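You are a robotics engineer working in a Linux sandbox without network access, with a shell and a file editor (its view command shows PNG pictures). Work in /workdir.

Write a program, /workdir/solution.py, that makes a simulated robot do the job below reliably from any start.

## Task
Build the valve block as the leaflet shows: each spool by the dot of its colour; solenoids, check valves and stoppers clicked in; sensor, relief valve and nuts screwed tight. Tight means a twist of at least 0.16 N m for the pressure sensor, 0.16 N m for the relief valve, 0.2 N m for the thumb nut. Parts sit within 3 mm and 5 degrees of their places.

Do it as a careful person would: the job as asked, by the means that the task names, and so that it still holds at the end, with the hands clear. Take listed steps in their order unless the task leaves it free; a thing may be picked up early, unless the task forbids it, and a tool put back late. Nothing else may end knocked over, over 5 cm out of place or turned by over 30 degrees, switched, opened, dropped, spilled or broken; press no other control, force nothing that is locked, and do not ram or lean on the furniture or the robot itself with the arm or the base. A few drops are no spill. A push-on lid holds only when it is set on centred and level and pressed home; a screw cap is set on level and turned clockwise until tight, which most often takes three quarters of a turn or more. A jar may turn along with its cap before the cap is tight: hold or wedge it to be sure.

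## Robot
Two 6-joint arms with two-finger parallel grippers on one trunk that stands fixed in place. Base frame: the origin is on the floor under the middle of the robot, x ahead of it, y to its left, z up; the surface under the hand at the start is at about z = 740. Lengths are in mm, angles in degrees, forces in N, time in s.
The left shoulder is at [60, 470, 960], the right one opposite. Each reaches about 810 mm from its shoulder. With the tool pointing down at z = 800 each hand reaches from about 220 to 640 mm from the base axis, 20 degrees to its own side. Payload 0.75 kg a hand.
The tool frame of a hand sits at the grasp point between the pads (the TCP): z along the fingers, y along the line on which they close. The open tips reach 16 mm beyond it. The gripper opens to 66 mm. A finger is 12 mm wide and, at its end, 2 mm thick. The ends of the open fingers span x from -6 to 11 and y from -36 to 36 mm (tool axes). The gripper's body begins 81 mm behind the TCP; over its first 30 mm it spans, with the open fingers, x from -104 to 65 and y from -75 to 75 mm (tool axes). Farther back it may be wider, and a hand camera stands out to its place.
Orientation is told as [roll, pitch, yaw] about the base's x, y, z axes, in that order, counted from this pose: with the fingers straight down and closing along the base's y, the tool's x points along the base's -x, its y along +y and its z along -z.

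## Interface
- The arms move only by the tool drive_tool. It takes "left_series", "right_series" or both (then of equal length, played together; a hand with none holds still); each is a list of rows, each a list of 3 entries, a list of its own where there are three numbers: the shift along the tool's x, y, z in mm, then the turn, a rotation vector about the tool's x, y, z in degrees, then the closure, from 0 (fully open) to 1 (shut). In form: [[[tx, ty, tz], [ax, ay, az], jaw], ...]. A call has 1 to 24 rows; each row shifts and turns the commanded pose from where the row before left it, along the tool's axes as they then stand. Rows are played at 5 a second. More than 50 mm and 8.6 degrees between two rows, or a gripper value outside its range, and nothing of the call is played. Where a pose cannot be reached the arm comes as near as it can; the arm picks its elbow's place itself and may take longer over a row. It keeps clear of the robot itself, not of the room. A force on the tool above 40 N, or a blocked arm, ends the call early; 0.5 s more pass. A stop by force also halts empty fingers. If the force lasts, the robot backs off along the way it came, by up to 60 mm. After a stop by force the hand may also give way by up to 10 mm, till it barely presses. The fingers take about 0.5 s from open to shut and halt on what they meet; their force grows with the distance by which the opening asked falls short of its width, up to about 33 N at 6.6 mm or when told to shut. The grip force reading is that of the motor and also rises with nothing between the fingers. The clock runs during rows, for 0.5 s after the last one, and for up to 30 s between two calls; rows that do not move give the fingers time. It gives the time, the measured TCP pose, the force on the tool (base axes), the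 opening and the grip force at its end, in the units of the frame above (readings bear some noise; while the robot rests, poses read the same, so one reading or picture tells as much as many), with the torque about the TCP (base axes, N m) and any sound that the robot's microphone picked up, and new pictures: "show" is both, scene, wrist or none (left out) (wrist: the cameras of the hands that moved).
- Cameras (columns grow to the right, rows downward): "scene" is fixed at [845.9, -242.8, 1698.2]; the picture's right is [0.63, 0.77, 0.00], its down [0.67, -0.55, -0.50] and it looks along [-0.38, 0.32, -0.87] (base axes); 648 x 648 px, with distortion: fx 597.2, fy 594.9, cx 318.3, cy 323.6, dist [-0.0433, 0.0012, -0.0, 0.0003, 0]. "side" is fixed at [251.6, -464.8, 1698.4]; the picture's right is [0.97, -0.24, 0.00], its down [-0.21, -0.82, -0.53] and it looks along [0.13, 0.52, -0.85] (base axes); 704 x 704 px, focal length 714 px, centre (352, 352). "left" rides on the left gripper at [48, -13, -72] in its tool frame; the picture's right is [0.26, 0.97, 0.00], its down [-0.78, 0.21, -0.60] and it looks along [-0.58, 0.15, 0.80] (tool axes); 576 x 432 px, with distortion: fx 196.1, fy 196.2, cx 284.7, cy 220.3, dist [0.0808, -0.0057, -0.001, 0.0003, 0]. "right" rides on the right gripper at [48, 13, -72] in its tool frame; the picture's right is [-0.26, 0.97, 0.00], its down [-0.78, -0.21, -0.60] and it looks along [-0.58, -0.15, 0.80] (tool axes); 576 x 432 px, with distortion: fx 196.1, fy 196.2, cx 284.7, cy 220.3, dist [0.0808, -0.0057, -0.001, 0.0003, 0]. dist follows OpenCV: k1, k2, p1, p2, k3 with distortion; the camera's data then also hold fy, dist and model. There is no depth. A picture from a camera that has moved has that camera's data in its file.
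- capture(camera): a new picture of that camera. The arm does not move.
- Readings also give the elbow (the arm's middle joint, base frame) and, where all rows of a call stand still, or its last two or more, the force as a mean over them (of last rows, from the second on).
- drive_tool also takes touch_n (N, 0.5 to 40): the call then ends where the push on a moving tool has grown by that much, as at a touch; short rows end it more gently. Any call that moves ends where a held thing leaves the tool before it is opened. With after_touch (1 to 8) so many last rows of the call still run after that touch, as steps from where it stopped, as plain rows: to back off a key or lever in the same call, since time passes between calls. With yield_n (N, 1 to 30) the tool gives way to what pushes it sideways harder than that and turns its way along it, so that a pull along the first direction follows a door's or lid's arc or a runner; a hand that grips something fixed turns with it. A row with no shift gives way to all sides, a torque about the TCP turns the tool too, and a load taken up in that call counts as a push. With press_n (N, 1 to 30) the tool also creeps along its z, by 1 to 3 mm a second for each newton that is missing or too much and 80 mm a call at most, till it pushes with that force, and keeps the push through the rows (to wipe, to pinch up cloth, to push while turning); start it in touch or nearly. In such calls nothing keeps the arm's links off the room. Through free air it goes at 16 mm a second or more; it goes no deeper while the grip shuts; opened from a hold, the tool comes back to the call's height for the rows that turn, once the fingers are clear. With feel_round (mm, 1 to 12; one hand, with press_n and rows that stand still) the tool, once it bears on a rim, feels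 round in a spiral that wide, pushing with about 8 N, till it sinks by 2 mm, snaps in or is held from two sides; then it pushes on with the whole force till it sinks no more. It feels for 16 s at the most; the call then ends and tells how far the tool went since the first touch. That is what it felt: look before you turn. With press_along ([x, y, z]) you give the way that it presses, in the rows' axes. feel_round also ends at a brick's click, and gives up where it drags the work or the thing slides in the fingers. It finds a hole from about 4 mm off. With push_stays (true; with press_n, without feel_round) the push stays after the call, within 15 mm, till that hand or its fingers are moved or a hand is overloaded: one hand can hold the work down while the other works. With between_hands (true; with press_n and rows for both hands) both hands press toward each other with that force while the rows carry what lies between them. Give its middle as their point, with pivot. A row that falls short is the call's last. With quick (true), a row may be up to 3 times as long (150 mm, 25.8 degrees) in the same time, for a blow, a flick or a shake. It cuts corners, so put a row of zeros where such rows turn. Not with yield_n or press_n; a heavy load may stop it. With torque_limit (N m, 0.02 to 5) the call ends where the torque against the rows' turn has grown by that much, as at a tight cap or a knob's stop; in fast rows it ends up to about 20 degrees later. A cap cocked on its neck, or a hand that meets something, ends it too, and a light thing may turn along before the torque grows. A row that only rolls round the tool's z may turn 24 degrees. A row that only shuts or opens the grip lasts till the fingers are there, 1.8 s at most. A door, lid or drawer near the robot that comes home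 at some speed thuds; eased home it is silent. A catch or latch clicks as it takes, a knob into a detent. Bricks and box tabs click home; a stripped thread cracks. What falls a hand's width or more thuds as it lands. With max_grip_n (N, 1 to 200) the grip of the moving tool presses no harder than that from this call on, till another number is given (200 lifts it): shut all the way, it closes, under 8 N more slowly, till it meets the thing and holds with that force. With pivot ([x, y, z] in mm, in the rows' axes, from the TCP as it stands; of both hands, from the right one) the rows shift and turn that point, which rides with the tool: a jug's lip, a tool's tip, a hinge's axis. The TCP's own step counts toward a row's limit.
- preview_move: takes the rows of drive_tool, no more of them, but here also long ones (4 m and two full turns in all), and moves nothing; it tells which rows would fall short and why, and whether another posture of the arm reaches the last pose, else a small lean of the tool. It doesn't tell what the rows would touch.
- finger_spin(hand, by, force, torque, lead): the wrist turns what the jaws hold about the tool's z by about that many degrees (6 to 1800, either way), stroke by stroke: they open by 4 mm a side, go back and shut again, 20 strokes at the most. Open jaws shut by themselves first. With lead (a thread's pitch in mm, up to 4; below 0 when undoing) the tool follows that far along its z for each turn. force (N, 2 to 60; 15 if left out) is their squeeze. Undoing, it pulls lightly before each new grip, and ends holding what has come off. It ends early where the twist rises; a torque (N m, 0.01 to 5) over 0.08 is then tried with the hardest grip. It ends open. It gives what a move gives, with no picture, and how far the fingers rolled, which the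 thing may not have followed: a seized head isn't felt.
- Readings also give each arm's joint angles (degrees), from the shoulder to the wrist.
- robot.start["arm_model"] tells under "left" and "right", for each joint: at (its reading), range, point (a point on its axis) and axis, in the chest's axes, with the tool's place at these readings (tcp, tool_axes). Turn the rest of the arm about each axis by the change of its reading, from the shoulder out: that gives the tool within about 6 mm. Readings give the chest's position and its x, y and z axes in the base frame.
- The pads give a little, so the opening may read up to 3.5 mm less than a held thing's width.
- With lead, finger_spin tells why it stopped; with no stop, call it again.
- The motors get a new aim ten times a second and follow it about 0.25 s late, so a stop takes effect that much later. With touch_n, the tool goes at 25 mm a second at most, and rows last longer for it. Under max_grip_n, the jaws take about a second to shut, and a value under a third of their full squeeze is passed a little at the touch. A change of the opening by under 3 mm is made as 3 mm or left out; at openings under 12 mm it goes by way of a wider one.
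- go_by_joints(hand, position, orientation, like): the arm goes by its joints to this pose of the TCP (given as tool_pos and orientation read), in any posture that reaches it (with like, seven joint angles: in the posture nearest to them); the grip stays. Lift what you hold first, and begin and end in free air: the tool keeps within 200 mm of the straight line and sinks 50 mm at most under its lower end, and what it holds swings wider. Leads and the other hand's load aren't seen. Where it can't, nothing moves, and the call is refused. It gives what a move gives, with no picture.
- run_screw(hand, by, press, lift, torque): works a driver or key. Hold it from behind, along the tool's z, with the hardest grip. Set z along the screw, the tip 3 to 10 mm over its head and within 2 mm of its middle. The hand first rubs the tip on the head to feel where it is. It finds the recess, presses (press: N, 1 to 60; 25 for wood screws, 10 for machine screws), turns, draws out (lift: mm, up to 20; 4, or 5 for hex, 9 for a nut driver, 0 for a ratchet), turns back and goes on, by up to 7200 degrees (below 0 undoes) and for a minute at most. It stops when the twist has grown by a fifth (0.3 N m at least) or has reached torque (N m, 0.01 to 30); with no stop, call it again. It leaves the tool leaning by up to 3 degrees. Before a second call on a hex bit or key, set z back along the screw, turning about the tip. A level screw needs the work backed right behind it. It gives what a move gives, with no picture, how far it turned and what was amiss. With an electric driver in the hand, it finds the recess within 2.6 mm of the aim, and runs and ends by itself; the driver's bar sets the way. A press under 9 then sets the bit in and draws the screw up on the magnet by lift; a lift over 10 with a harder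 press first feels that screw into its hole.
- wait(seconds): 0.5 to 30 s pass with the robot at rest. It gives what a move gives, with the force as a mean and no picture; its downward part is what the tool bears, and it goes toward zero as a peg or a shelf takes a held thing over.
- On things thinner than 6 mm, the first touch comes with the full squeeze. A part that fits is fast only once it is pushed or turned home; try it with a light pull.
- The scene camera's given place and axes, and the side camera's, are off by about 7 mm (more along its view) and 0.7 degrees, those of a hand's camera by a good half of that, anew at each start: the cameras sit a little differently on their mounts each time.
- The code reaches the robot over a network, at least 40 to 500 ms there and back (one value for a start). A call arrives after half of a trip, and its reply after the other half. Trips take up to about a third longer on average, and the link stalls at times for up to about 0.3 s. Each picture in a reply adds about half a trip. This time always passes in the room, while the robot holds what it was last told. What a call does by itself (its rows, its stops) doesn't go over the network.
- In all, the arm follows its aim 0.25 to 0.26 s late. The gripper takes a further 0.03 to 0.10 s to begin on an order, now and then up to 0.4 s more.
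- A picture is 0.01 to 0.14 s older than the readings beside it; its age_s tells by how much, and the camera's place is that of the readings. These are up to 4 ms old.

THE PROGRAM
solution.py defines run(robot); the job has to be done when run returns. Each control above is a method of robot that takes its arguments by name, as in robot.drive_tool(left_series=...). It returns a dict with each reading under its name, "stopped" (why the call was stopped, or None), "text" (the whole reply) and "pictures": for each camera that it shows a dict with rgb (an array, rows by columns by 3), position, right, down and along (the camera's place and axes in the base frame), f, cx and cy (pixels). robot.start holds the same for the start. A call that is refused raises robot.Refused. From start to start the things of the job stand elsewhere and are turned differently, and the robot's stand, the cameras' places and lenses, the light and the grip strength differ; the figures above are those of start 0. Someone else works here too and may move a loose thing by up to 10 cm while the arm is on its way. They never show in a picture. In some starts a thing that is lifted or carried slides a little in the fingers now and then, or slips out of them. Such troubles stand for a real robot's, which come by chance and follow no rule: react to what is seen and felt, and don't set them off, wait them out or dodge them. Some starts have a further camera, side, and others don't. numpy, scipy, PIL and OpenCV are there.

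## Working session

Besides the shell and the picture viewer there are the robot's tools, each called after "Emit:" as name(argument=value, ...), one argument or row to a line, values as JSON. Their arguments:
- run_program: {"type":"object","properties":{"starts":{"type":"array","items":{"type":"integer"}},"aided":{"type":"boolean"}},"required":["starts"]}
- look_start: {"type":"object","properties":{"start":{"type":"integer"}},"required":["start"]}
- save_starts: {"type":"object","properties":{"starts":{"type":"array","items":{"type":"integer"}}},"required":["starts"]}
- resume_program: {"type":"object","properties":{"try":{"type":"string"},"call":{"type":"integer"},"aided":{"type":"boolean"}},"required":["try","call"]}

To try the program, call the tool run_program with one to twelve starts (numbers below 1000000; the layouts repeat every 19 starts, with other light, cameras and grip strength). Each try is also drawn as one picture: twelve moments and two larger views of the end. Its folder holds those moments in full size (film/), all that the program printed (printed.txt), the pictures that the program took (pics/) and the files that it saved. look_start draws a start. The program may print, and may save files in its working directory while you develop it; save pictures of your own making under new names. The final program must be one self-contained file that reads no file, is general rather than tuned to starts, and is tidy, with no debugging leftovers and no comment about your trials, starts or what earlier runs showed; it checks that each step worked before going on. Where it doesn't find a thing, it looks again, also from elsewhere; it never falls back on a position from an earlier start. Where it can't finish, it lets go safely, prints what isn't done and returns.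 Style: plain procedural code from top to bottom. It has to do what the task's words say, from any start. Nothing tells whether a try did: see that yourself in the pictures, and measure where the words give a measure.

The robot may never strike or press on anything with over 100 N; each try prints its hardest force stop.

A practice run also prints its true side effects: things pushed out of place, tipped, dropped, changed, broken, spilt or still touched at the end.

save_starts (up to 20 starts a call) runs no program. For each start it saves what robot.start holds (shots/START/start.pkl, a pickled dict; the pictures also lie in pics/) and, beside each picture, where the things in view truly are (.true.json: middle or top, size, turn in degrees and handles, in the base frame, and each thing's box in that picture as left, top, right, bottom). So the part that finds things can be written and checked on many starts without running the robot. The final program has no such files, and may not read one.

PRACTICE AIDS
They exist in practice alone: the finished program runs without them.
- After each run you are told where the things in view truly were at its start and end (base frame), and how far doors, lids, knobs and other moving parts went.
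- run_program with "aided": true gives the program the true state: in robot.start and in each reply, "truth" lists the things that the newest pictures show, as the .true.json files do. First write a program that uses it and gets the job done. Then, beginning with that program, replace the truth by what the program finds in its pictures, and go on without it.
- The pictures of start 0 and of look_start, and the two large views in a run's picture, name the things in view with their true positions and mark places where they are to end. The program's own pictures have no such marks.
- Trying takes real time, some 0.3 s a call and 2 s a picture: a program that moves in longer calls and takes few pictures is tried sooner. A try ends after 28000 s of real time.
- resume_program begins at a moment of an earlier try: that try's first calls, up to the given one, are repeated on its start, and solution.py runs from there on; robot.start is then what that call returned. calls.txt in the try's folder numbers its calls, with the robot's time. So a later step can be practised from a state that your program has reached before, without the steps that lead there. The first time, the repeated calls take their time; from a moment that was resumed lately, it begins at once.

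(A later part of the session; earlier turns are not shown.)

```bash
cd /workdir && cat src/55_looking.py src/70_main.py
```

```text
# ---------------------------------------------------------------- looking with the hands

def park_posture(hand):
    return posture(hand, np.array([300.0, SIDE[hand] * 560, 1020]), tool_axes(0))


def park(hand):
    if np.abs(joints_now(hand) - park_posture(hand)).max() > 8:
        travel(hand, park_posture(hand), obstacles())


def take_turn(hand):
    """Gets the other arm out of the way."""
    for other in SIDE:
        if other != hand:
            park(other)


def hand_view(hand, reply):
    return make_view(reply["pictures"][hand], hand)


def view_from(hand, q, maps, opening=FULL_OPENING):
    take_turn(hand)
    ARM[hand]["jaw"] = closure(opening)
    return hand_view(hand, travel(hand, q, maps, 2, "wrist"))


def lofty_maps():
    """Maps for moving about while not all parts are known."""
    return np.maximum(obstacles(), np.float32(TABLE_Z + 105))


def look_postures(hand, target, maps, distances):
    """Postures in free air from which a hand's camera sees a place ahead of the open fingers, and where the camera is then."""
    yaw, pitch, distance = (a.ravel() for a in np.meshgrid(np.arange(-180, 180, 15.0), np.arange(-50, 51, 10.0), distances))
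    axes = np.concatenate([tool_axes(yaw, pitch)] + [tool_axes(yaw, pitch * 0.5) @ about(0, roll) for roll in (-25, 25)])
    eye = target - apply(axes, np.tile(distance, 3)[:, None] * (MOUNT_AXES[hand] @ unit([0, -0.5, 1])))
    q = posture(hand, eye - axes @ MOUNT_PLACE[hand], axes)
    good = np.nonzero((slack(hand, q) > 3) & (q[:, 4] > 20) & (eye[:, 2] - target[2] > 0.5 * np.tile(distance, 3)))[0]
    good = good[in_sight(STATE["heights"], target + UP * 4, eye[good])]
    if len(good):
        good = good[arm_clearance(hand, maps, q[good], finger_points(FULL_OPENING)[:, ::2]) >= MARGINS[-1]]
    return q[good], eye[good]


def find_block():
    """Looks for the block with every camera, before and after the arms make way. Gives the fixed cameras' views."""
    views = [make_view(picture, camera) for camera, picture in STATE["robot"].start["pictures"].items()]
    for hand in SIDE:
        set_order(hand)
        steer(hand, [park_posture(hand)])
    fixed = [make_view(call("capture", camera=camera)["pictures"][camera], camera) for camera in STATE["camera error"]]
    found = [find_fixture(view, "block") for view in views + fixed]
    for hand, side in SIDE.items():
        if max(score for score, _ in found) < 0.45:
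            for y in (280, 60):
                reply = steer(hand, [posture(hand, np.array([340.0, side * y, 1000]), tool_axes(0))], 2, show="wrist")
                found.append(find_fixture(hand_view(hand, reply), "block"))
            steer(hand, [park_posture(hand)])
    STATE["fixture"]["block"] = max(found, key=lambda option: option[0])[1]
    if any([sight(view, "block", 3) for view in fixed]):
        calibrate()
    STATE["heights"] = height_map()
    return fixed


def unlike_postures(hand, target, count):
    """Postures for looking at a place that differ as much as may be, the plainest first."""
    q = look_postures(hand, target, lofty_maps(), (200, 260))[0]
    q = q[(slack(hand, q) > 6) & (np.abs(q[:, 5]) < 130) & (np.abs(q[:, 3]) < 75)]
    chosen = [q[np.abs(q[:, 3:] - [0, 80, 0]).sum(1).argmin()]] if len(q) else []
    for _ in range(count - 1 if len(q) else 0):
        chosen.append(q[np.min([np.linalg.norm((q - other) * [1, 2, 1, 1, 1, 0.5], axis=1) for other in chosen], 0).argmax()])
    return chosen


def sight_fixtures(view, degrees):
    return any([sight(view, name, degrees) for name, pose in STATE["fixture"].items() if in_picture(view, project(view, pose[:3]), 20)])


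def calibrate_arm(hand, tray, views):
    """Learns an arm's errors from pictures of the block and of the tray on its side, which it adds to the views."""
    sightings = 0
    for name, count in (("block", 5), (tray, 2)):
        if name not in STATE["fixture"]:
            likely = on_fixture("block", FIXTURES[name]["likely"])
            STATE["fixture"][name] = max((find_fixture(view, name, likely) for view in views), key=lambda option: option[0])[1]
        options = unlike_postures(hand, STATE["fixture"][name][:3], count + 4)
        planned = options[:1] + sorted(options[1:count], key=lambda q: q[5])
        for k, q in enumerate(planned + options[count:]):
            if k < count or sightings < 4:
                views.append(view_from(hand, q, lofty_maps()))
                if sight_fixtures(views[-1], 10 if sightings < 1 else 5 if sightings < 4 else 3):
                    sightings += 1
                    calibrate()
        if sightings < 3:
            raise Trouble("the block could not be made out")
        ARM[hand]["calibrated"] = True
        for view in views:
            place_view(view)
    STATE["lens"][hand] = {name: views[-1][name] for name in ("rgb", "f", "centre", "dist", "hidden")}


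def bench_spots():
    """Places all over the bench where a part could be."""
    (low, high), block = STATE["bench"], STATE["fixture"]["block"]
    xs, ys = np.arange(STAND_FRONT + 20, block[0] + 290, 40), np.arange(block[1] - 560, block[1] + 561, 40)
    spots = np.stack(np.meshgrid(xs, ys, [0.0]), -1).reshape(-1, 3)
    spots[:, 2] = height_at(STATE["heights"], spots) + 12
    return spots[(spots[:, 2] < block[2] + 14) & (spots[:, :2] > low).all(1) & (spots[:, :2] < high).all(1)]


def shows(hand, p, axes, spots):
    """How well a hand's camera shows some spots from each of many poses, from 0 to 0.6."""
    lens, way = STATE["lens"][hand], (spots - p[:, None]).astype(np.float32)
    uv, distance = pixels(lens, way @ axes.astype(np.float32)), np.linalg.norm(way, axis=2)
    good = in_picture(lens, uv, 15) & ~unseen(lens, uv) & (way[..., 2] < -0.5 * distance)
    for rise in (12, 26, 42):
        passed = spots + way * (rise / np.minimum(way[..., 2:], -1))
        good &= passed[..., 2] > height_at(STATE["heights"], passed)
    return 0.6 * good * np.clip((480 - distance) / 220, 0, 1)


def sweep(spots, count, least, views=()):
    """Takes up to so many pictures, till each spot is shown from two sides or little more is to be gained."""
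    maps, options, chosen, need = lofty_maps(), {}, {hand: [] for hand in SIDE}, np.ones(len(spots))
    for view in views:
        if view["camera"] in SIDE:
            need *= 1 - shows(view["camera"], view["p"][None], view["axes"][None], spots)[0]
    for hand, side in SIDE.items():
        x, y, yaw, pitch = STATE["random"].uniform([220, -150, -180, -30], [680, 720, 180, 25], (1500, 4)).T
        q = posture(hand, np.column_stack([x, y * side, 0 * x + TABLE_Z + 165]), tool_axes(yaw, pitch))
        q = q[(slack(hand, q) > 5) & (np.abs(q[:, 5]) < 110)]
        q = q[arm_clearance(hand, maps, q, finger_points(FULL_OPENING)[:, ::2]) >= MARGINS[-1]]
        options[hand] = q, shows(hand, *camera_pose(hand, q - ARM[hand]["error"][:6], ARM[hand]["error"]), spots)
    for _ in range(count):
        gain, k, hand = max((gains.max(), gains.argmax(), hand) for hand in SIDE for gains in [options[hand][1] @ need ** 2])
        if gain > least:
            chosen[hand].append(options[hand][0][k])
            need *= 1 - options[hand][1][k]
    fresh = []
    for hand in sorted(SIDE, key=lambda hand: -np.abs(joints_now(hand) - park_posture(hand)).max()):
        for _ in range(len(chosen[hand])):
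            nearest = np.argmin([np.abs(q - joints_now(hand)).max() for q in chosen[hand]])
            fresh.append(view_from(hand, chosen[hand].pop(nearest), maps))
    return fresh


def dot_colour(views, y):
    place, redness = on_fixture("block", [DOT_X, y, 0]), 0.0
    for view in best_views(views, place, 5):
        red, _, blue = sample(view["rgb"], project(view, place + ring(6) * 2)).mean(0) * STATE["gain"][view["camera"]]
        redness += (red - blue) / (red + blue + 1)
    return "red" if redness > 0 else "blue"


def survey():
    """Calibrates the arms and finds the fixtures, the dots' colours and the parts."""
    views = find_block()
    for hand, tray in (("left", "short tray"), ("right", "long tray")):
        calibrate_arm(hand, tray, views)
    balance_colours(views)
    find_bench(views)
    fresh = sweep(bench_spots(), 10, 3.5, views)
    for view in fresh + [view for view in views if view["camera"] not in SIDE]:
        sight_fixtures(view, 1 if view["camera"] in SIDE else 3)
    calibrate()
    views = [view for view in views + fresh if any(seen["camera"] == view["camera"] for seen in STATE["sightings"])]
    for view in views:
        place_view(view)
    balance_colours(views)
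    find_bench(views)
    STATE["dots"] = {y: dot_colour(views, y) + " spool" for y in BORE_Y}
    STATE["counts"].update({kind: list(STATE["dots"].values()).count(kind) for kind in ("red spool", "blue spool")})
    add_parts(views, ["strap"])
    for strap in STATE["loose"]:
        if strap["p"][2] > TABLE_Z + 12:
            STATE["rest"] = np.append(strap["p"] - UP * STRAP_THICKNESS / 2, STATE["fixture"]["block"][3])
            STATE["heights"] = height_map()
    for view in views:
        view.pop("evidence", None)
    add_parts(views, COUNTS)


# ---------------------------------------------------------------- keeping track of the parts

def loose_part(kind, p, axis, share=0.6):
    return {"kind": kind, "p": p, "axis": axis, "share": share, "sure": False}


def of_kind(parts, kind):
    return [part for part in parts if part["kind"] == kind]


def but(parts, *left_out):
    return [part for part in parts if not any(part is other for other in left_out)]


def still_to_fit(kind):
    return STATE["counts"][kind] - len(of_kind(STATE["fitted"], kind))


def forget(part):
    STATE["loose"] = but(STATE["loose"], part)
    STATE["last seen"][part["kind"]] = part["p"]


def hollowness(part, views):
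    """From -1 to 1: how clearly the views show a stopper's upper end dark and hollow and its lower end solid."""
    total, weights, circle = 0.0, 0.3, ring(12)[:, :2] @ np.array(square_to(part["axis"]))
    for view in views:
        facing = unit(view["p"] - part["p"]) @ part["axis"]
        end = part["p"] + part["axis"] * np.sign(facing) * half_length(part["kind"])
        uv = project(view, end + np.array([2.5 * circle, 6.5 * circle]))
        middle, rim = sample(view["rgb"], uv)[..., 0] + 10.0
        weight = np.clip(abs(facing) * 3 - 0.8, 0, 1) * view["free"].take(pixel_index(view, uv[0])).all() * view["f"][0] / np.linalg.norm(view["p"] - end)
        total += weight * np.sign(facing) * np.clip(np.log(np.percentile(rim, 70) / np.median(middle)) * 4 - 1, -1, 1)
        weights += weight
    return total / weights


def measure(part, views, others):
    """A part fitted anew to some views; a squat one is tried in all the ways in which it can rest."""
    kind, views = part["kind"], [free_pixels(view, others) for view in views]
    axes = [part["axis"]] + ([UP, -UP] + list(ring(6)) if kind in ("nut", "stopper") else [])
    options = [climb(kind, part["p"][None], axis[None], views, (2, 1.5, 1, 0.5)) for axis in axes]
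    if kind == "stopper":
        options = [refine(option, views) for option in options]
        options += [rated({**option, "axis": -option["axis"]}, views) for option in options]
        new = max(options, key=lambda option: option["share"] * option["seen"] + 0.1 * hollowness(option, views)
                  + 0.025 * option["axis"] @ (part["axis"] + UP) - 0.5 * oddness(kind, option["p"][None], option["axis"][None])[0])
    else:
        new = refine(max(options, key=lambda option: option["merit"]), views)
    if abs(new["axis"][2]) > 0.985:
        new["axis"] = UP * np.sign(new["axis"][2])
    return {**new, "views": views}


def add_parts(views, kinds, doubtful=(), centre=np.zeros(3), reach=np.inf):
    """Adds to the loose parts what some views show near a place. Of a kind that has too many, the least sure go."""
    loose, whole = STATE["loose"], np.isinf(reach)
    wanted = {kind: 0 for kind in COUNTS}
    wanted.update({kind: still_to_fit(kind) - sum(whole or part["sure"] for part in of_kind(loose, kind)) for kind in kinds})
    found = find_parts(views, loose + STATE["fitted"], wanted, doubtful, centre, reach)
    for part in found:
        new = measure(part, part["views"], but(loose + STATE["fitted"] + found, part))
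        lacking = still_to_fit(new["kind"]) > len(of_kind(STATE["loose"], new["kind"]))
        if new["share"] > (0.2 if lacking else 0.55):
            STATE["loose"] = STATE["loose"] + [loose_part(new["kind"], new["p"], new["axis"], new["share"])]
    for kind in kinds:
        ranked = sorted(of_kind(STATE["loose"], kind), key=lambda part: -part["share"] - part["sure"] - (np.linalg.norm(part["p"] - centre) < reach))
        STATE["loose"] = but(STATE["loose"], *ranked[still_to_fit(kind):])


def review(views, centre, reach=75.0):
    """Brings the loose parts near a place up to date from close views."""
    doubtful, dropped = [], []
    for part in sorted(STATE["loose"], key=lambda part: np.linalg.norm(part["p"] - centre)):
        near = best_views(views, part["p"], 4)
        if np.linalg.norm(part["p"][:2] - centre[:2]) < reach and near:
            new = measure(part, near, but(STATE["loose"] + STATE["fitted"], part))
            if new["seen"] > 0.25 and new["share"] > 0.45:
                if len(near) > 1 or not part["sure"]:
                    part.update(p=new["p"], axis=new["axis"], share=new["share"], sure=len(near) > 1)
            elif new["seen"] > 0.25:
                forget(part)
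                doubtful.append(new)
                dropped.append(part)
    known = list(STATE["loose"])
    add_parts(views, COUNTS, doubtful, centre, reach + 90 * bool(dropped))
    for new in but(STATE["loose"], *known):
        for old in of_kind(dropped, new["kind"]):
            if np.linalg.norm(old["p"] - new["p"]) < 15:
                old.update(new, sure=len(best_views(views, new["p"], 2)) > 1)
                STATE["loose"] = but(STATE["loose"], new, old) + [old]


def look_from_aside(hand, part, eyes, next_q):
    """A picture of a part that adds the most to those from some places."""
    q, eye = look_postures(hand, part["p"], obstacles(part), (150, 190, 240))
    if not len(q):
        return []
    toward = eye - part["p"]
    cost = (sum(np.maximum(50 - angle_between(toward, other - part["p"]), 0) for other in eyes) + np.linalg.norm(toward, axis=1) / 4
            + np.abs(q - next_q).max(1) / 6 + np.abs(np.abs(angle_between(toward, part["axis"]) - 90) - 45 * (part["kind"] == "stopper")) / 3)
    return [view_from(hand, q[cost.argmin()], obstacles())]


def inspect(part):
    """Looks at a part from two sides with the hand that comes closer."""
    views = []
    for hand in sorted(SIDE, key=lambda hand: np.linalg.norm(STATE["shoulder"][hand] - part["p"])) * 2:
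        for _ in range(2 - len(views)):
            views += look_from_aside(hand, part, [view["p"] for view in views], joints_now(hand))
    review(views, part["p"])
    STATE["looks"] = views


def search(kind):
    """Looks for a missing part, first round the place where it was last, then all over the bench."""
    spots, last = bench_spots(), STATE["last seen"].pop(kind, None)
    STATE["looks"] = []
    if last is not None:
        views = sweep(spots[np.linalg.norm(spots[:, :2] - last[:2], axis=1) < 150], 4, 1.0)
        add_parts(views, COUNTS, (), last, 220)
    if len(of_kind(STATE["loose"], kind)) < still_to_fit(kind) and STATE["searches"] < 4:
        STATE["searches"] += 1
        add_parts(sweep(spots, 16, 2.0), COUNTS)


# ---------------------------------------------------------------- the job

def leaflet_steps():
    """The seats in the order of the leaflet, in groups of one kind."""
    steps = [[seat(kind, BORE_X, y) for y in BORE_Y if STATE["dots"][y] == kind] for kind in ("red spool", "blue spool")]
    steps += [[seat("solenoid", BORE_X, y) for y in BORE_Y], [seat("strap", BORE_X, 0)], [seat("nut", BORE_X, y) for y in STUD_Y]]
    steps += [[seat(kind, PORT_X, y) for y in ys] for kind, ys in (
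        ("strainer", [90]), ("sensor", [90]), ("relief valve", [-90]), ("check valve", [54, -54]), ("stopper", [18, -18]))]
    return [seats for seats in steps if seats]


def carry_out(move):
    if look_before(move):
        take_up(move)
        (put_in if move["to seat"] else put_down)(move["hand"], move["end"], move["end line"])


def shut_in(part, steps):
    """Whether the parts that are fitted before a part would make it hard to take up."""
    upto = [seats[0]["kind"] for seats in steps].index(part["kind"])
    if part["p"][0] < STATE["fixture"]["block"][0] + 30 or "spool" in part["kind"]:
        return False
    later = obstacles(part, further=[seat for seats in steps[:upto + 1] for seat in seats])
    if pick_costs(part, later, 1)[0].min() < 8:
        return False
    now, cost = pick_costs(part, obstacles(part), 3)[0].min(), pick_costs(part, later, 3)[0].min()
    return cost >= max(8, now + 2)


def fetch_early(steps):
    """Brings the parts that the growing assembly would shut in to a free place."""
    all_seats, passed = sum(steps, []), []
    for _ in range(60):
        try:
            clear_hands(all_seats)
            parts = [part for part in but(STATE["loose"], *passed) if of_kind(all_seats, part["kind"])]
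            if not parts:
                return
            part = min(parts, key=lambda part: part.get("visits", 0) // 3)
            part["visits"] = part.get("visits", 0) + 1
            if part["visits"] > 8 or not shut_in(part, steps):
                passed.append(part)
                continue
            move = plan_move(part, of_kind(all_seats, part["kind"]), 3, False)
            if np.isfinite(move["cost"]):
                carry_out(move)
            else:
                make_room(part, all_seats)
        except Trouble as trouble:
            print("Trying again:", trouble)


def make_room(part, all_seats):
    """For a part that can't be taken up: moves a neighbour out of the way, or else the part itself."""
    if not part["sure"]:
        return inspect(part)
    for other in sorted(but(STATE["loose"], part), key=lambda other: np.linalg.norm(other["p"] - part["p"]))[:4]:
        if np.isfinite(pick_costs(part, obstacles(part, other), 3)[0].min()):
            move = plan_move(other, of_kind(all_seats, other["kind"]), 3, False)
            if np.isfinite(move["cost"]):
                return carry_out(move)
    move = plan_push(part)
    if not np.isfinite(move["cost"]):
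        part["sure"] = False
        raise Trouble("the %s can't be got at" % part["kind"])
    if look_before(move):
        push_aside(move)


def advance(seats, all_seats):
    """Does the next thing that brings a part nearer to one of some empty seats."""
    kind = seats[0]["kind"]
    parts = of_kind(STATE["loose"], kind)
    if not parts:
        return search(kind)
    move = best_move(parts, seats)
    if np.isfinite(move["cost"]):
        carry_out(move)
    else:
        make_room(min(parts, key=lambda part: part["sure"]), all_seats)


def do_step(seats, all_seats):
    """Fills some seats, with a limited number of attempts. Tells whether that worked."""
    for _ in range(10 + 6 * len(seats)):
        empty = but(seats, *[part["seat"] for part in STATE["fitted"]])
        begun = [part for part in STATE["fitted"] if not part["done"]]
        if not empty and not begun:
            return True
        try:
            clear_hands(all_seats)
            if begun:
                (screw_tight if begun[0]["kind"] in THREADS else press_home)(begun[0])
            else:
                advance(empty, all_seats)
        except Trouble as trouble:
            print("Trying again:", trouble)
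    return False


def finish(all_seats):
    """Sets down what is still held and takes the hands away."""
    for _ in range(3):
        try:
            clear_hands(all_seats)
            for hand in SIDE:
                park(hand)
            return
        except Trouble as trouble:
            print("Trying again:", trouble)


def run(robot):
    begin(robot)
    try:
        survey()
    except Trouble as trouble:
        print("Nothing is fitted:", trouble)
        return
    steps = leaflet_steps()
    all_seats = sum(steps, [])
    fetch_early(steps)
    for seats in steps:
        if not do_step(seats, all_seats):
            break
    finish(all_seats)
    left = but(all_seats, *[part["seat"] for part in STATE["fitted"] if part["done"]])
    print("Not done: " + ", ".join(seat["kind"] for seat in left) if left else "The valve block is built.")
```

```bash
cd /workdir && cat src/50_plan.py
```

```text
# ---------------------------------------------------------------- planning the grasps

CRAMPED = np.array([np.inf, 8.0, 4.5, 2.2, 0.8, 0.0, 0.0, 0.0])
HOVER = 45.0
REGRASP_COST = 9.0


def thickness_between(kind, p, axis):
    """The width at which the fingers meet a part that lies in their middle plane."""
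    if kind == "strap":
        return 2 * stack(kind)[2][0]
    face = np.array([(x, 0, z) for z in np.arange(15, -40, -2.0)
                     for x in np.linspace(*(np.interp(z, FINGER[:, 0], FINGER[:, k]) for k in (1, 2)), 9)]) - p
    low, high, radii, _ = stack(kind)
    along = (face @ axis)[:, None]
    room = (radii ** 2 - (face ** 2).sum(1, keepdims=True) + along ** 2) * (along > low) * (along < high)
    return 2 * np.sqrt(max(room.max(), 0))


def grasps(kind):
    """The ways to hold a part, in the tool frame. The usual ones grip it where it can be fitted from."""
    key = ("grasps", kind)
    if key not in STATE:
        rows, (depth, *heights) = [], GRIPS[kind]
        for height in heights:
            for less, play in ((0, 9.0), (3 * (depth < 9), 6.5), (12 - depth, 6.5)):
                for axis in about(1, -np.arange(-180, 180, 7.5)) @ -UP:
                    p = np.array([3.5, 0, depth + less]) - (height - half_length(kind)) * axis
                    width, usual = thickness_between(kind, p, axis), (height == heights[0] or kind == "strap") and depth + less < 12
                    cost = 0.3 * less + (play < 9) + 2 * (height != heights[0]) + 3 * (depth + less >= 12)
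                    rows.append((p, axis, [0, 1, 0], width, width + play, cost, usual))
        for side in (1, -1) if half_length(kind) < 30 else ():
            length = 2 * half_length(kind)
            rows += [([x, 0, depth], [0, side, 0], [1, 0, 0], length, length + 8, 4 + abs(x - 3.5), False)
                     for depth in (7, 9.5) for x in (0, 3.5, 7)]
        STATE[key] = dict(zip(("p", "axis", "across", "width", "opening", "cost", "usual"), map(np.array, zip(*rows))))
    return STATE[key]


def grasp(kind, index):
    return {"kind": kind, "index": index, **{name: column[index] for name, column in grasps(kind).items()}}


def tool_for(held, p, axis, line):
    """The tool pose that puts a held part at a place and along an axis, with the grasp's cross line along a given line."""
    line = unit(line - axis * (line * axis).sum(-1, keepdims=True))
    axes = (np.stack([axis + 0 * line, line, cross(axis + 0 * line, line)], -1)
            @ np.stack([held["axis"], held["across"], cross(held["axis"], held["across"])], -2))
    return p - apply(axes, held["p"]), axes


def way_in(axes):
    """The steepest line along which the open fingers pass by what lies between them."""
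    return unit(UP - axes[..., 1] * axes[..., 2:, 1])


def cross_lines(kind, axis, exact):
    """The lines square to a part's axis along which it may be gripped."""
    rolls = np.arange(0, 360, 7.5 if exact else 20)
    if abs(axis[2]) < 0.7:
        rolls = np.add.outer([0.0, 180.0], np.arange(-50, 51, 10) if exact else [-20, 0, 20]).ravel()
    rolls = np.radians([0, 180] if kind == "strap" else rolls)
    u, v = square_to(axis)
    return np.outer(np.cos(rolls), u) + np.outer(np.sin(rolls), v)


def tool_cost(hand, p, axes, rise, opening, maps, floor):
    """How awkward tool poses are that are reached from above: infinite where they can't be had."""
    q = posture(hand, p, axes)
    good = np.nonzero(slack(hand, q) > 0)[0]
    room = np.full(len(q), -1.0)
    room[good] = np.minimum(slack(hand, q[good]), slack(hand, posture(hand, p[good] + way_in(axes[good]) * rise, axes[good])))
    cost = np.where(room > 0, np.maximum(14 - room, 0) / 5 + np.maximum(25 - q[:, 4], 0) / 8 + np.abs(q[:, 3]) / 70 + np.abs(q[:, 5]) / 250
                    + (angle_between(axes[:, :, 2], -UP) / 35) ** 2 + np.abs(axes[:, 2, 1]) * 6, np.inf)
    good = np.nonzero(room > 0)[0]
    if maps is not None and len(good):
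        fingers = (finger_points(0) + opening[good, None, None, None] * np.array([[[0, 0.5, 0]], [[0, -0.5, 0]]])).reshape(len(good), -1, 3)
        fingers = (p[good, None] + fingers @ back(axes[good])).astype(np.float32)
        free = (fingers[..., 2] > height_at(maps[..., 0], fingers) - 0.8).all(1)
        cost[good[~free]], good, fingers = np.inf, good[free], fingers[free]
        if len(good):
            fingers[..., 2] = np.maximum(fingers[..., 2], floor + 9.5)
            body = arm_clearance(hand, maps, q[good], np.zeros((0, 3)))
            margin = np.minimum(np.maximum(clearance(maps, fingers), 0), np.where(body < 8, body * 0.6, body))
            cost[good] += CRAMPED[np.searchsorted(MARGINS, margin, side="right")]
    return cost


def loosened(held, axis, slip):
    """Grasps in which the closing fingers are to swing a part round by some degrees and to shift it by some mm, and its axis then."""
    swing, shift = slip
    return ({**held, "p": held["p"] + [0, shift, 0], "opening": held["opening"] + 0.7 * abs(swing) + 2 * abs(shift)},
            about(2, swing) @ axis)


def floor_under(p):
    return height_at(STATE["heights"], p + ring(4) * 4).min()


def grasp_costs(kind, places, axis, wanted, maps=None, rise=HOVER, slip=(0, 0), path=False):
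    """For a part at some places, or along a path of them: the cost of each wanted grasp by each hand, and its cross line."""
    table, axis = loosened(grasps(kind), axis, slip)
    lines, wanted = cross_lines(kind, axis, maps is not None), wanted & (table["opening"] <= FULL_OPENING)
    shift, axes = tool_for({name: table[name][:, None] for name in ("p", "axis", "across")}, np.zeros(3), axis, lines[None])
    kept = np.nonzero((axes[..., 2, 2] < -0.5) & (np.abs(axes[..., 2, 1]) < 0.6) & wanted[:, None])
    p, axes = (places[:, None] + shift[kept]).reshape(-1, 3), np.tile(axes[kept], (len(places), 1, 1))
    opening = np.tile(table["opening"][kept[0]], len(places))
    costs = np.full((len(places), 2) + shift.shape[:2], np.inf, np.float32)
    floor = floor_under(places[0])
    for k, hand in enumerate(SIDE):
        costs[:, k][:, kept[0], kept[1]] = tool_cost(hand, p, axes, rise, opening, maps, floor).reshape(len(places), -1)
    costs = costs.max(0) if path else costs
    return costs.min(-1) + table["cost"] / 2, lines[costs.argmin(-1)]


def pick_costs(part, maps, freedom):
    """For each hand and grasp: the cost of taking a part up, the cross line, and the slip as the fingers close."""
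    kind, table = part["kind"], grasps(part["kind"])
    slips = [(0, 0)]
    if freedom > 2 and kind != "strap":
        slips += [(0, 7), (0, -7), (0, 14), (0, -14), (0, 21), (0, -21)]
        if abs(part["axis"][2]) < 0.3:
            slips += [(swing * a, shift * b) for swing, shift in ((15, 0), (30, 0), (43, 0), (15, 9), (30, 4)) for a in (1, -1) for b in (1, -1)]
    slips = np.array(list(dict.fromkeys(slips)))
    middle = (np.abs(((table["p"] - [3.5, 0, 9]) * table["axis"]).sum(1)) < 14) & (table["axis"][:, 1] == 0)
    costs, lines = (np.concatenate(column) for column in zip(*(
        grasp_costs(kind, part["p"][None], part["axis"], (table["usual"] | (freedom > 1)) & (middle | (slip[0] == 0)), maps, slip=slip)
        for slip in slips)))
    costs = costs + (np.abs(slips) @ [0.11, 0.25] + 2 * slips.any(1))[:, None, None]
    best = costs.argmin(0)
    return costs.min(0) + part.get("failed", 0), np.take_along_axis(lines, best[None, ..., None], 0)[0], slips[best]


def seat(kind, x, y):
    """A part as it is to sit in the block."""
    half = STRAP_THICKNESS / 2 if kind == "strap" else half_length(kind)
    axis = about(2, STATE["fixture"]["block"][3])[:, 1] if kind == "strap" else UP
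    return {"kind": kind, "p": on_fixture("block", [x, y, FITS[kind][2] + half]), "axis": axis}


def raised_to(seat, height):
    """The middle of a part that stands over its seat with its lower end at some height over the block's top."""
    return seat["p"] + UP * (height - FITS[seat["kind"]][2])


def seat_costs(seat, maps):
    kind, (meets, let_go, _) = seat["kind"], FITS[seat["kind"]]
    costs, lines = grasp_costs(kind, raised_to(seat, let_go)[None], seat["axis"], grasps(kind)["usual"], maps, meets - let_go + 28)
    return costs[0] + STATE["failed"].get(kind, 0), lines[0]


def blame(hand, held):
    """Further costs for a grasp that failed and for those like it."""
    alike = angle_between(grasps(held["kind"])["axis"], held["axis"]) < 20
    return 1 + 3.0 * np.outer([other == hand for other in SIDE], alike)


def free_places(kind, maps, near):
    """Places on the mat with room for a part and the fingers, the nearest to a point first."""
    low, high = STATE["bench"]
    xs, ys = np.arange(low[0] + 55, STATE["fixture"]["block"][0] + 60, 14), np.arange(low[1] + 55, high[1] - 55, 14)
    grid = np.stack(np.meshgrid(xs, ys, [TABLE_Z]), -1).reshape(-1, 3)
    around = np.vstack([ring(8) * 12, ring(16) * (half_length(kind) + 10)]) + UP * 9.5
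    grid = grid[clearance(maps, grid[:, None] + around) >= MARGINS[-1]]
    places = np.zeros((0, 3))
    for place in grid[np.argsort(np.linalg.norm(grid[:, :2] - near[:2], axis=1))]:
        if len(places) < 40 and np.linalg.norm(places - place, axis=1).min(initial=99) > 50:
            places = np.vstack([places, place])
    return places


def stations(kind, maps, near, wanted):
    """Poses in which a part can be put down to be gripped anew, with a first guess at the costs of the grasps there."""
    places, poses, costs = free_places(kind, maps, near), [], [np.zeros((0, 2, len(wanted)))]
    for axis in [UP] * (kind != "check valve") + list(ring(12)) if len(places) else []:
        middles = places + UP * (half_length(kind) if axis[2] else stack(kind)[2].max())
        poses += [{"kind": kind, "p": p, "axis": axis} for p in middles]
        costs.append(grasp_costs(kind, middles, axis, wanted)[0] + 1.5)
    return poses, np.concatenate(costs)


def plan_move(part, seats, freedom, to_seat=True, holder=None):
    """The next move of a part toward one of some seats. Freedom 1 allows ways over the table, 2 any grasp, 3 slips."""
    kind, maps, usual = part["kind"], obstacles(part), grasps(part["kind"])["usual"]
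    if holder is None:
        source, source_lines, slips = pick_costs(part, maps, freedom)
    else:
        source, source_lines, slips = np.full((2, len(usual)), np.inf), np.zeros((2, len(usual), 3)), np.zeros((2, len(usual), 2))
        source[list(SIDE).index(holder), ARM[holder]["held"]["index"]] = 0
    ends, onward = list(seats), np.zeros(len(seats))
    costs, lines = (list(column) for column in zip(*(seat_costs(seat, maps) for seat in seats)))
    costs, wanted = np.array(costs), usual | (source.min(0) < source.min() + 4)
    if freedom and kind != "strap" and np.isfinite(source).any():
        poses, guessed = stations(kind, obstacles(), (part["p"] + seats[0]["p"]) / 2, wanted)
        ends, lines, costs = ends + poses, lines + [None] * len(poses), np.concatenate([costs, guessed])
        onward = np.append(onward, np.full(len(poses), np.inf))
    barred = np.where((np.arange(len(ends)) < len(seats))[:, None, None] & (slips.any(-1) | (not to_seat)), np.inf, 0)
    for _ in range(40):
        rests = [onward]
        for _ in range(2):
            holding = (costs + rests[-1][:, None, None]).min(0)
            rests.append(np.minimum(onward, (costs + holding).min((1, 2)) + REGRASP_COST))
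        chain, start = [], source + barred
        for rest in rests[::-1]:
            options = start + costs + rest[:, None, None]
            chain.append((options.min(),) + np.unravel_index(options.argmin(), options.shape))
            start = costs[chain[-1][1]]
            if chain[-1][1] < len(seats):
                break
        vague = [end for _, end, _, _ in chain if lines[end] is None]
        if not vague or not np.isfinite(chain[0][0]):
            break
        for end in vague:
            costs[end], lines[end] = (a[0] for a in grasp_costs(kind, ends[end]["p"][None], ends[end]["axis"], wanted, maps))
    total, end, hand, index = chain[0]
    if not np.isfinite(total) or lines[end] is None:
        return {"cost": np.inf}
    return {"cost": total, "part": part, "hand": list(SIDE)[hand], "grasp": index, "slip": slips[hand, index], "end": ends[end],
            "to seat": end < len(seats), "line": source_lines[hand, index], "end line": lines[end][hand, index]}


def best_move(parts, seats):
    """The best move of any of some parts; more freedom is taken only where the moves without it are awkward."""
    best = {"cost": np.inf}
    for freedom, enough in enumerate((REGRASP_COST + 6, REGRASP_COST + 14, REGRASP_COST + 20, np.inf)):
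        best = min([best] + [plan_move(part, seats, freedom) for part in parts], key=lambda move: move["cost"])
        if best["cost"] < enough:
            break
    return best


def push_goals(part):
    """Straight pushes after which a part could be taken up, as cost, direction and length, the best first."""
    maps, goals, lengths = obstacles(part), [], np.arange(25.0, 130, 20)
    hull = np.maximum(hull_points(part)[::3], [0, -np.inf, TABLE_Z + 5])
    for way in ring(16):
        costs = []
        for length in lengths:
            if clearance(maps, hull + way * length) >= 0 and length == lengths[len(costs)]:
                costs.append(min(pick_costs({**part, "p": part["p"] + way * length, "failed": 0}, maps, 2)[0].min(), 30))
        goals += [(np.mean(costs[max(k - 1, 0):k + 2]) + lengths[k] / 30 + 4 * abs(way @ part["axis"]), way, lengths[k])
                  for k in range(len(costs)) if costs[k] < 30]
    return sorted(goals, key=lambda goal: goal[0])


def plan_push(part):
    """The best move in which a long part, held by its upper end, pushes a part to where it can be taken up."""
    maps, best = obstacles(part), {"cost": np.inf}
    pushers = [other for other in but(STATE["loose"], part) if 20 < half_length(other["kind"]) < 40]
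    sources = [pick_costs(other, obstacles(other), 2) for other in pushers]
    axes = [UP] + [unit(UP + 0.6 * unit((shoulder - part["p"]) * [1, 1, 0])) for shoulder in STATE["shoulder"].values()]
    for gain, way, length in push_goals(part)[:30]:
        for kind, axis in product(sorted({other["kind"] for other in pushers}), axes) if gain + 6 < best["cost"] else ():
            radius, table = stack(kind)[2][0], grasps(kind)
            near = radius + 1 - ((hull_points(part) - part["p"]) @ way).min()
            path = part["p"] * [1, 1, 0] + np.outer(np.linspace(-near - 7, length - near, 5), way)
            path += UP * (TABLE_Z + 4 + radius * np.hypot(*axis[:2]))
            if clearance(maps, path[:, None] + ring(8) * radius).min() < MARGINS[1]:
                continue
            path += axis * half_length(kind)
            costs, lines = grasp_costs(kind, path, axis, ((GRIP_POINT - table["p"]) * table["axis"]).sum(1) > 4, maps, path=True)
            for other, (source, source_lines, slips) in zip(pushers, sources):
                if other["kind"] == kind and gain + (source + costs).min() < best["cost"]:
                    at = np.unravel_index((source + costs).argmin(), costs.shape)
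                    best = {"cost": gain + source[at] + costs[at], "part": other, "hand": list(SIDE)[at[0]], "grasp": at[1],
                            "slip": slips[at], "line": source_lines[at], "pushed": part, "shift": way * length,
                            "path": path[[0, -1]], "end axis": axis, "end line": lines[at]}
    return best
```

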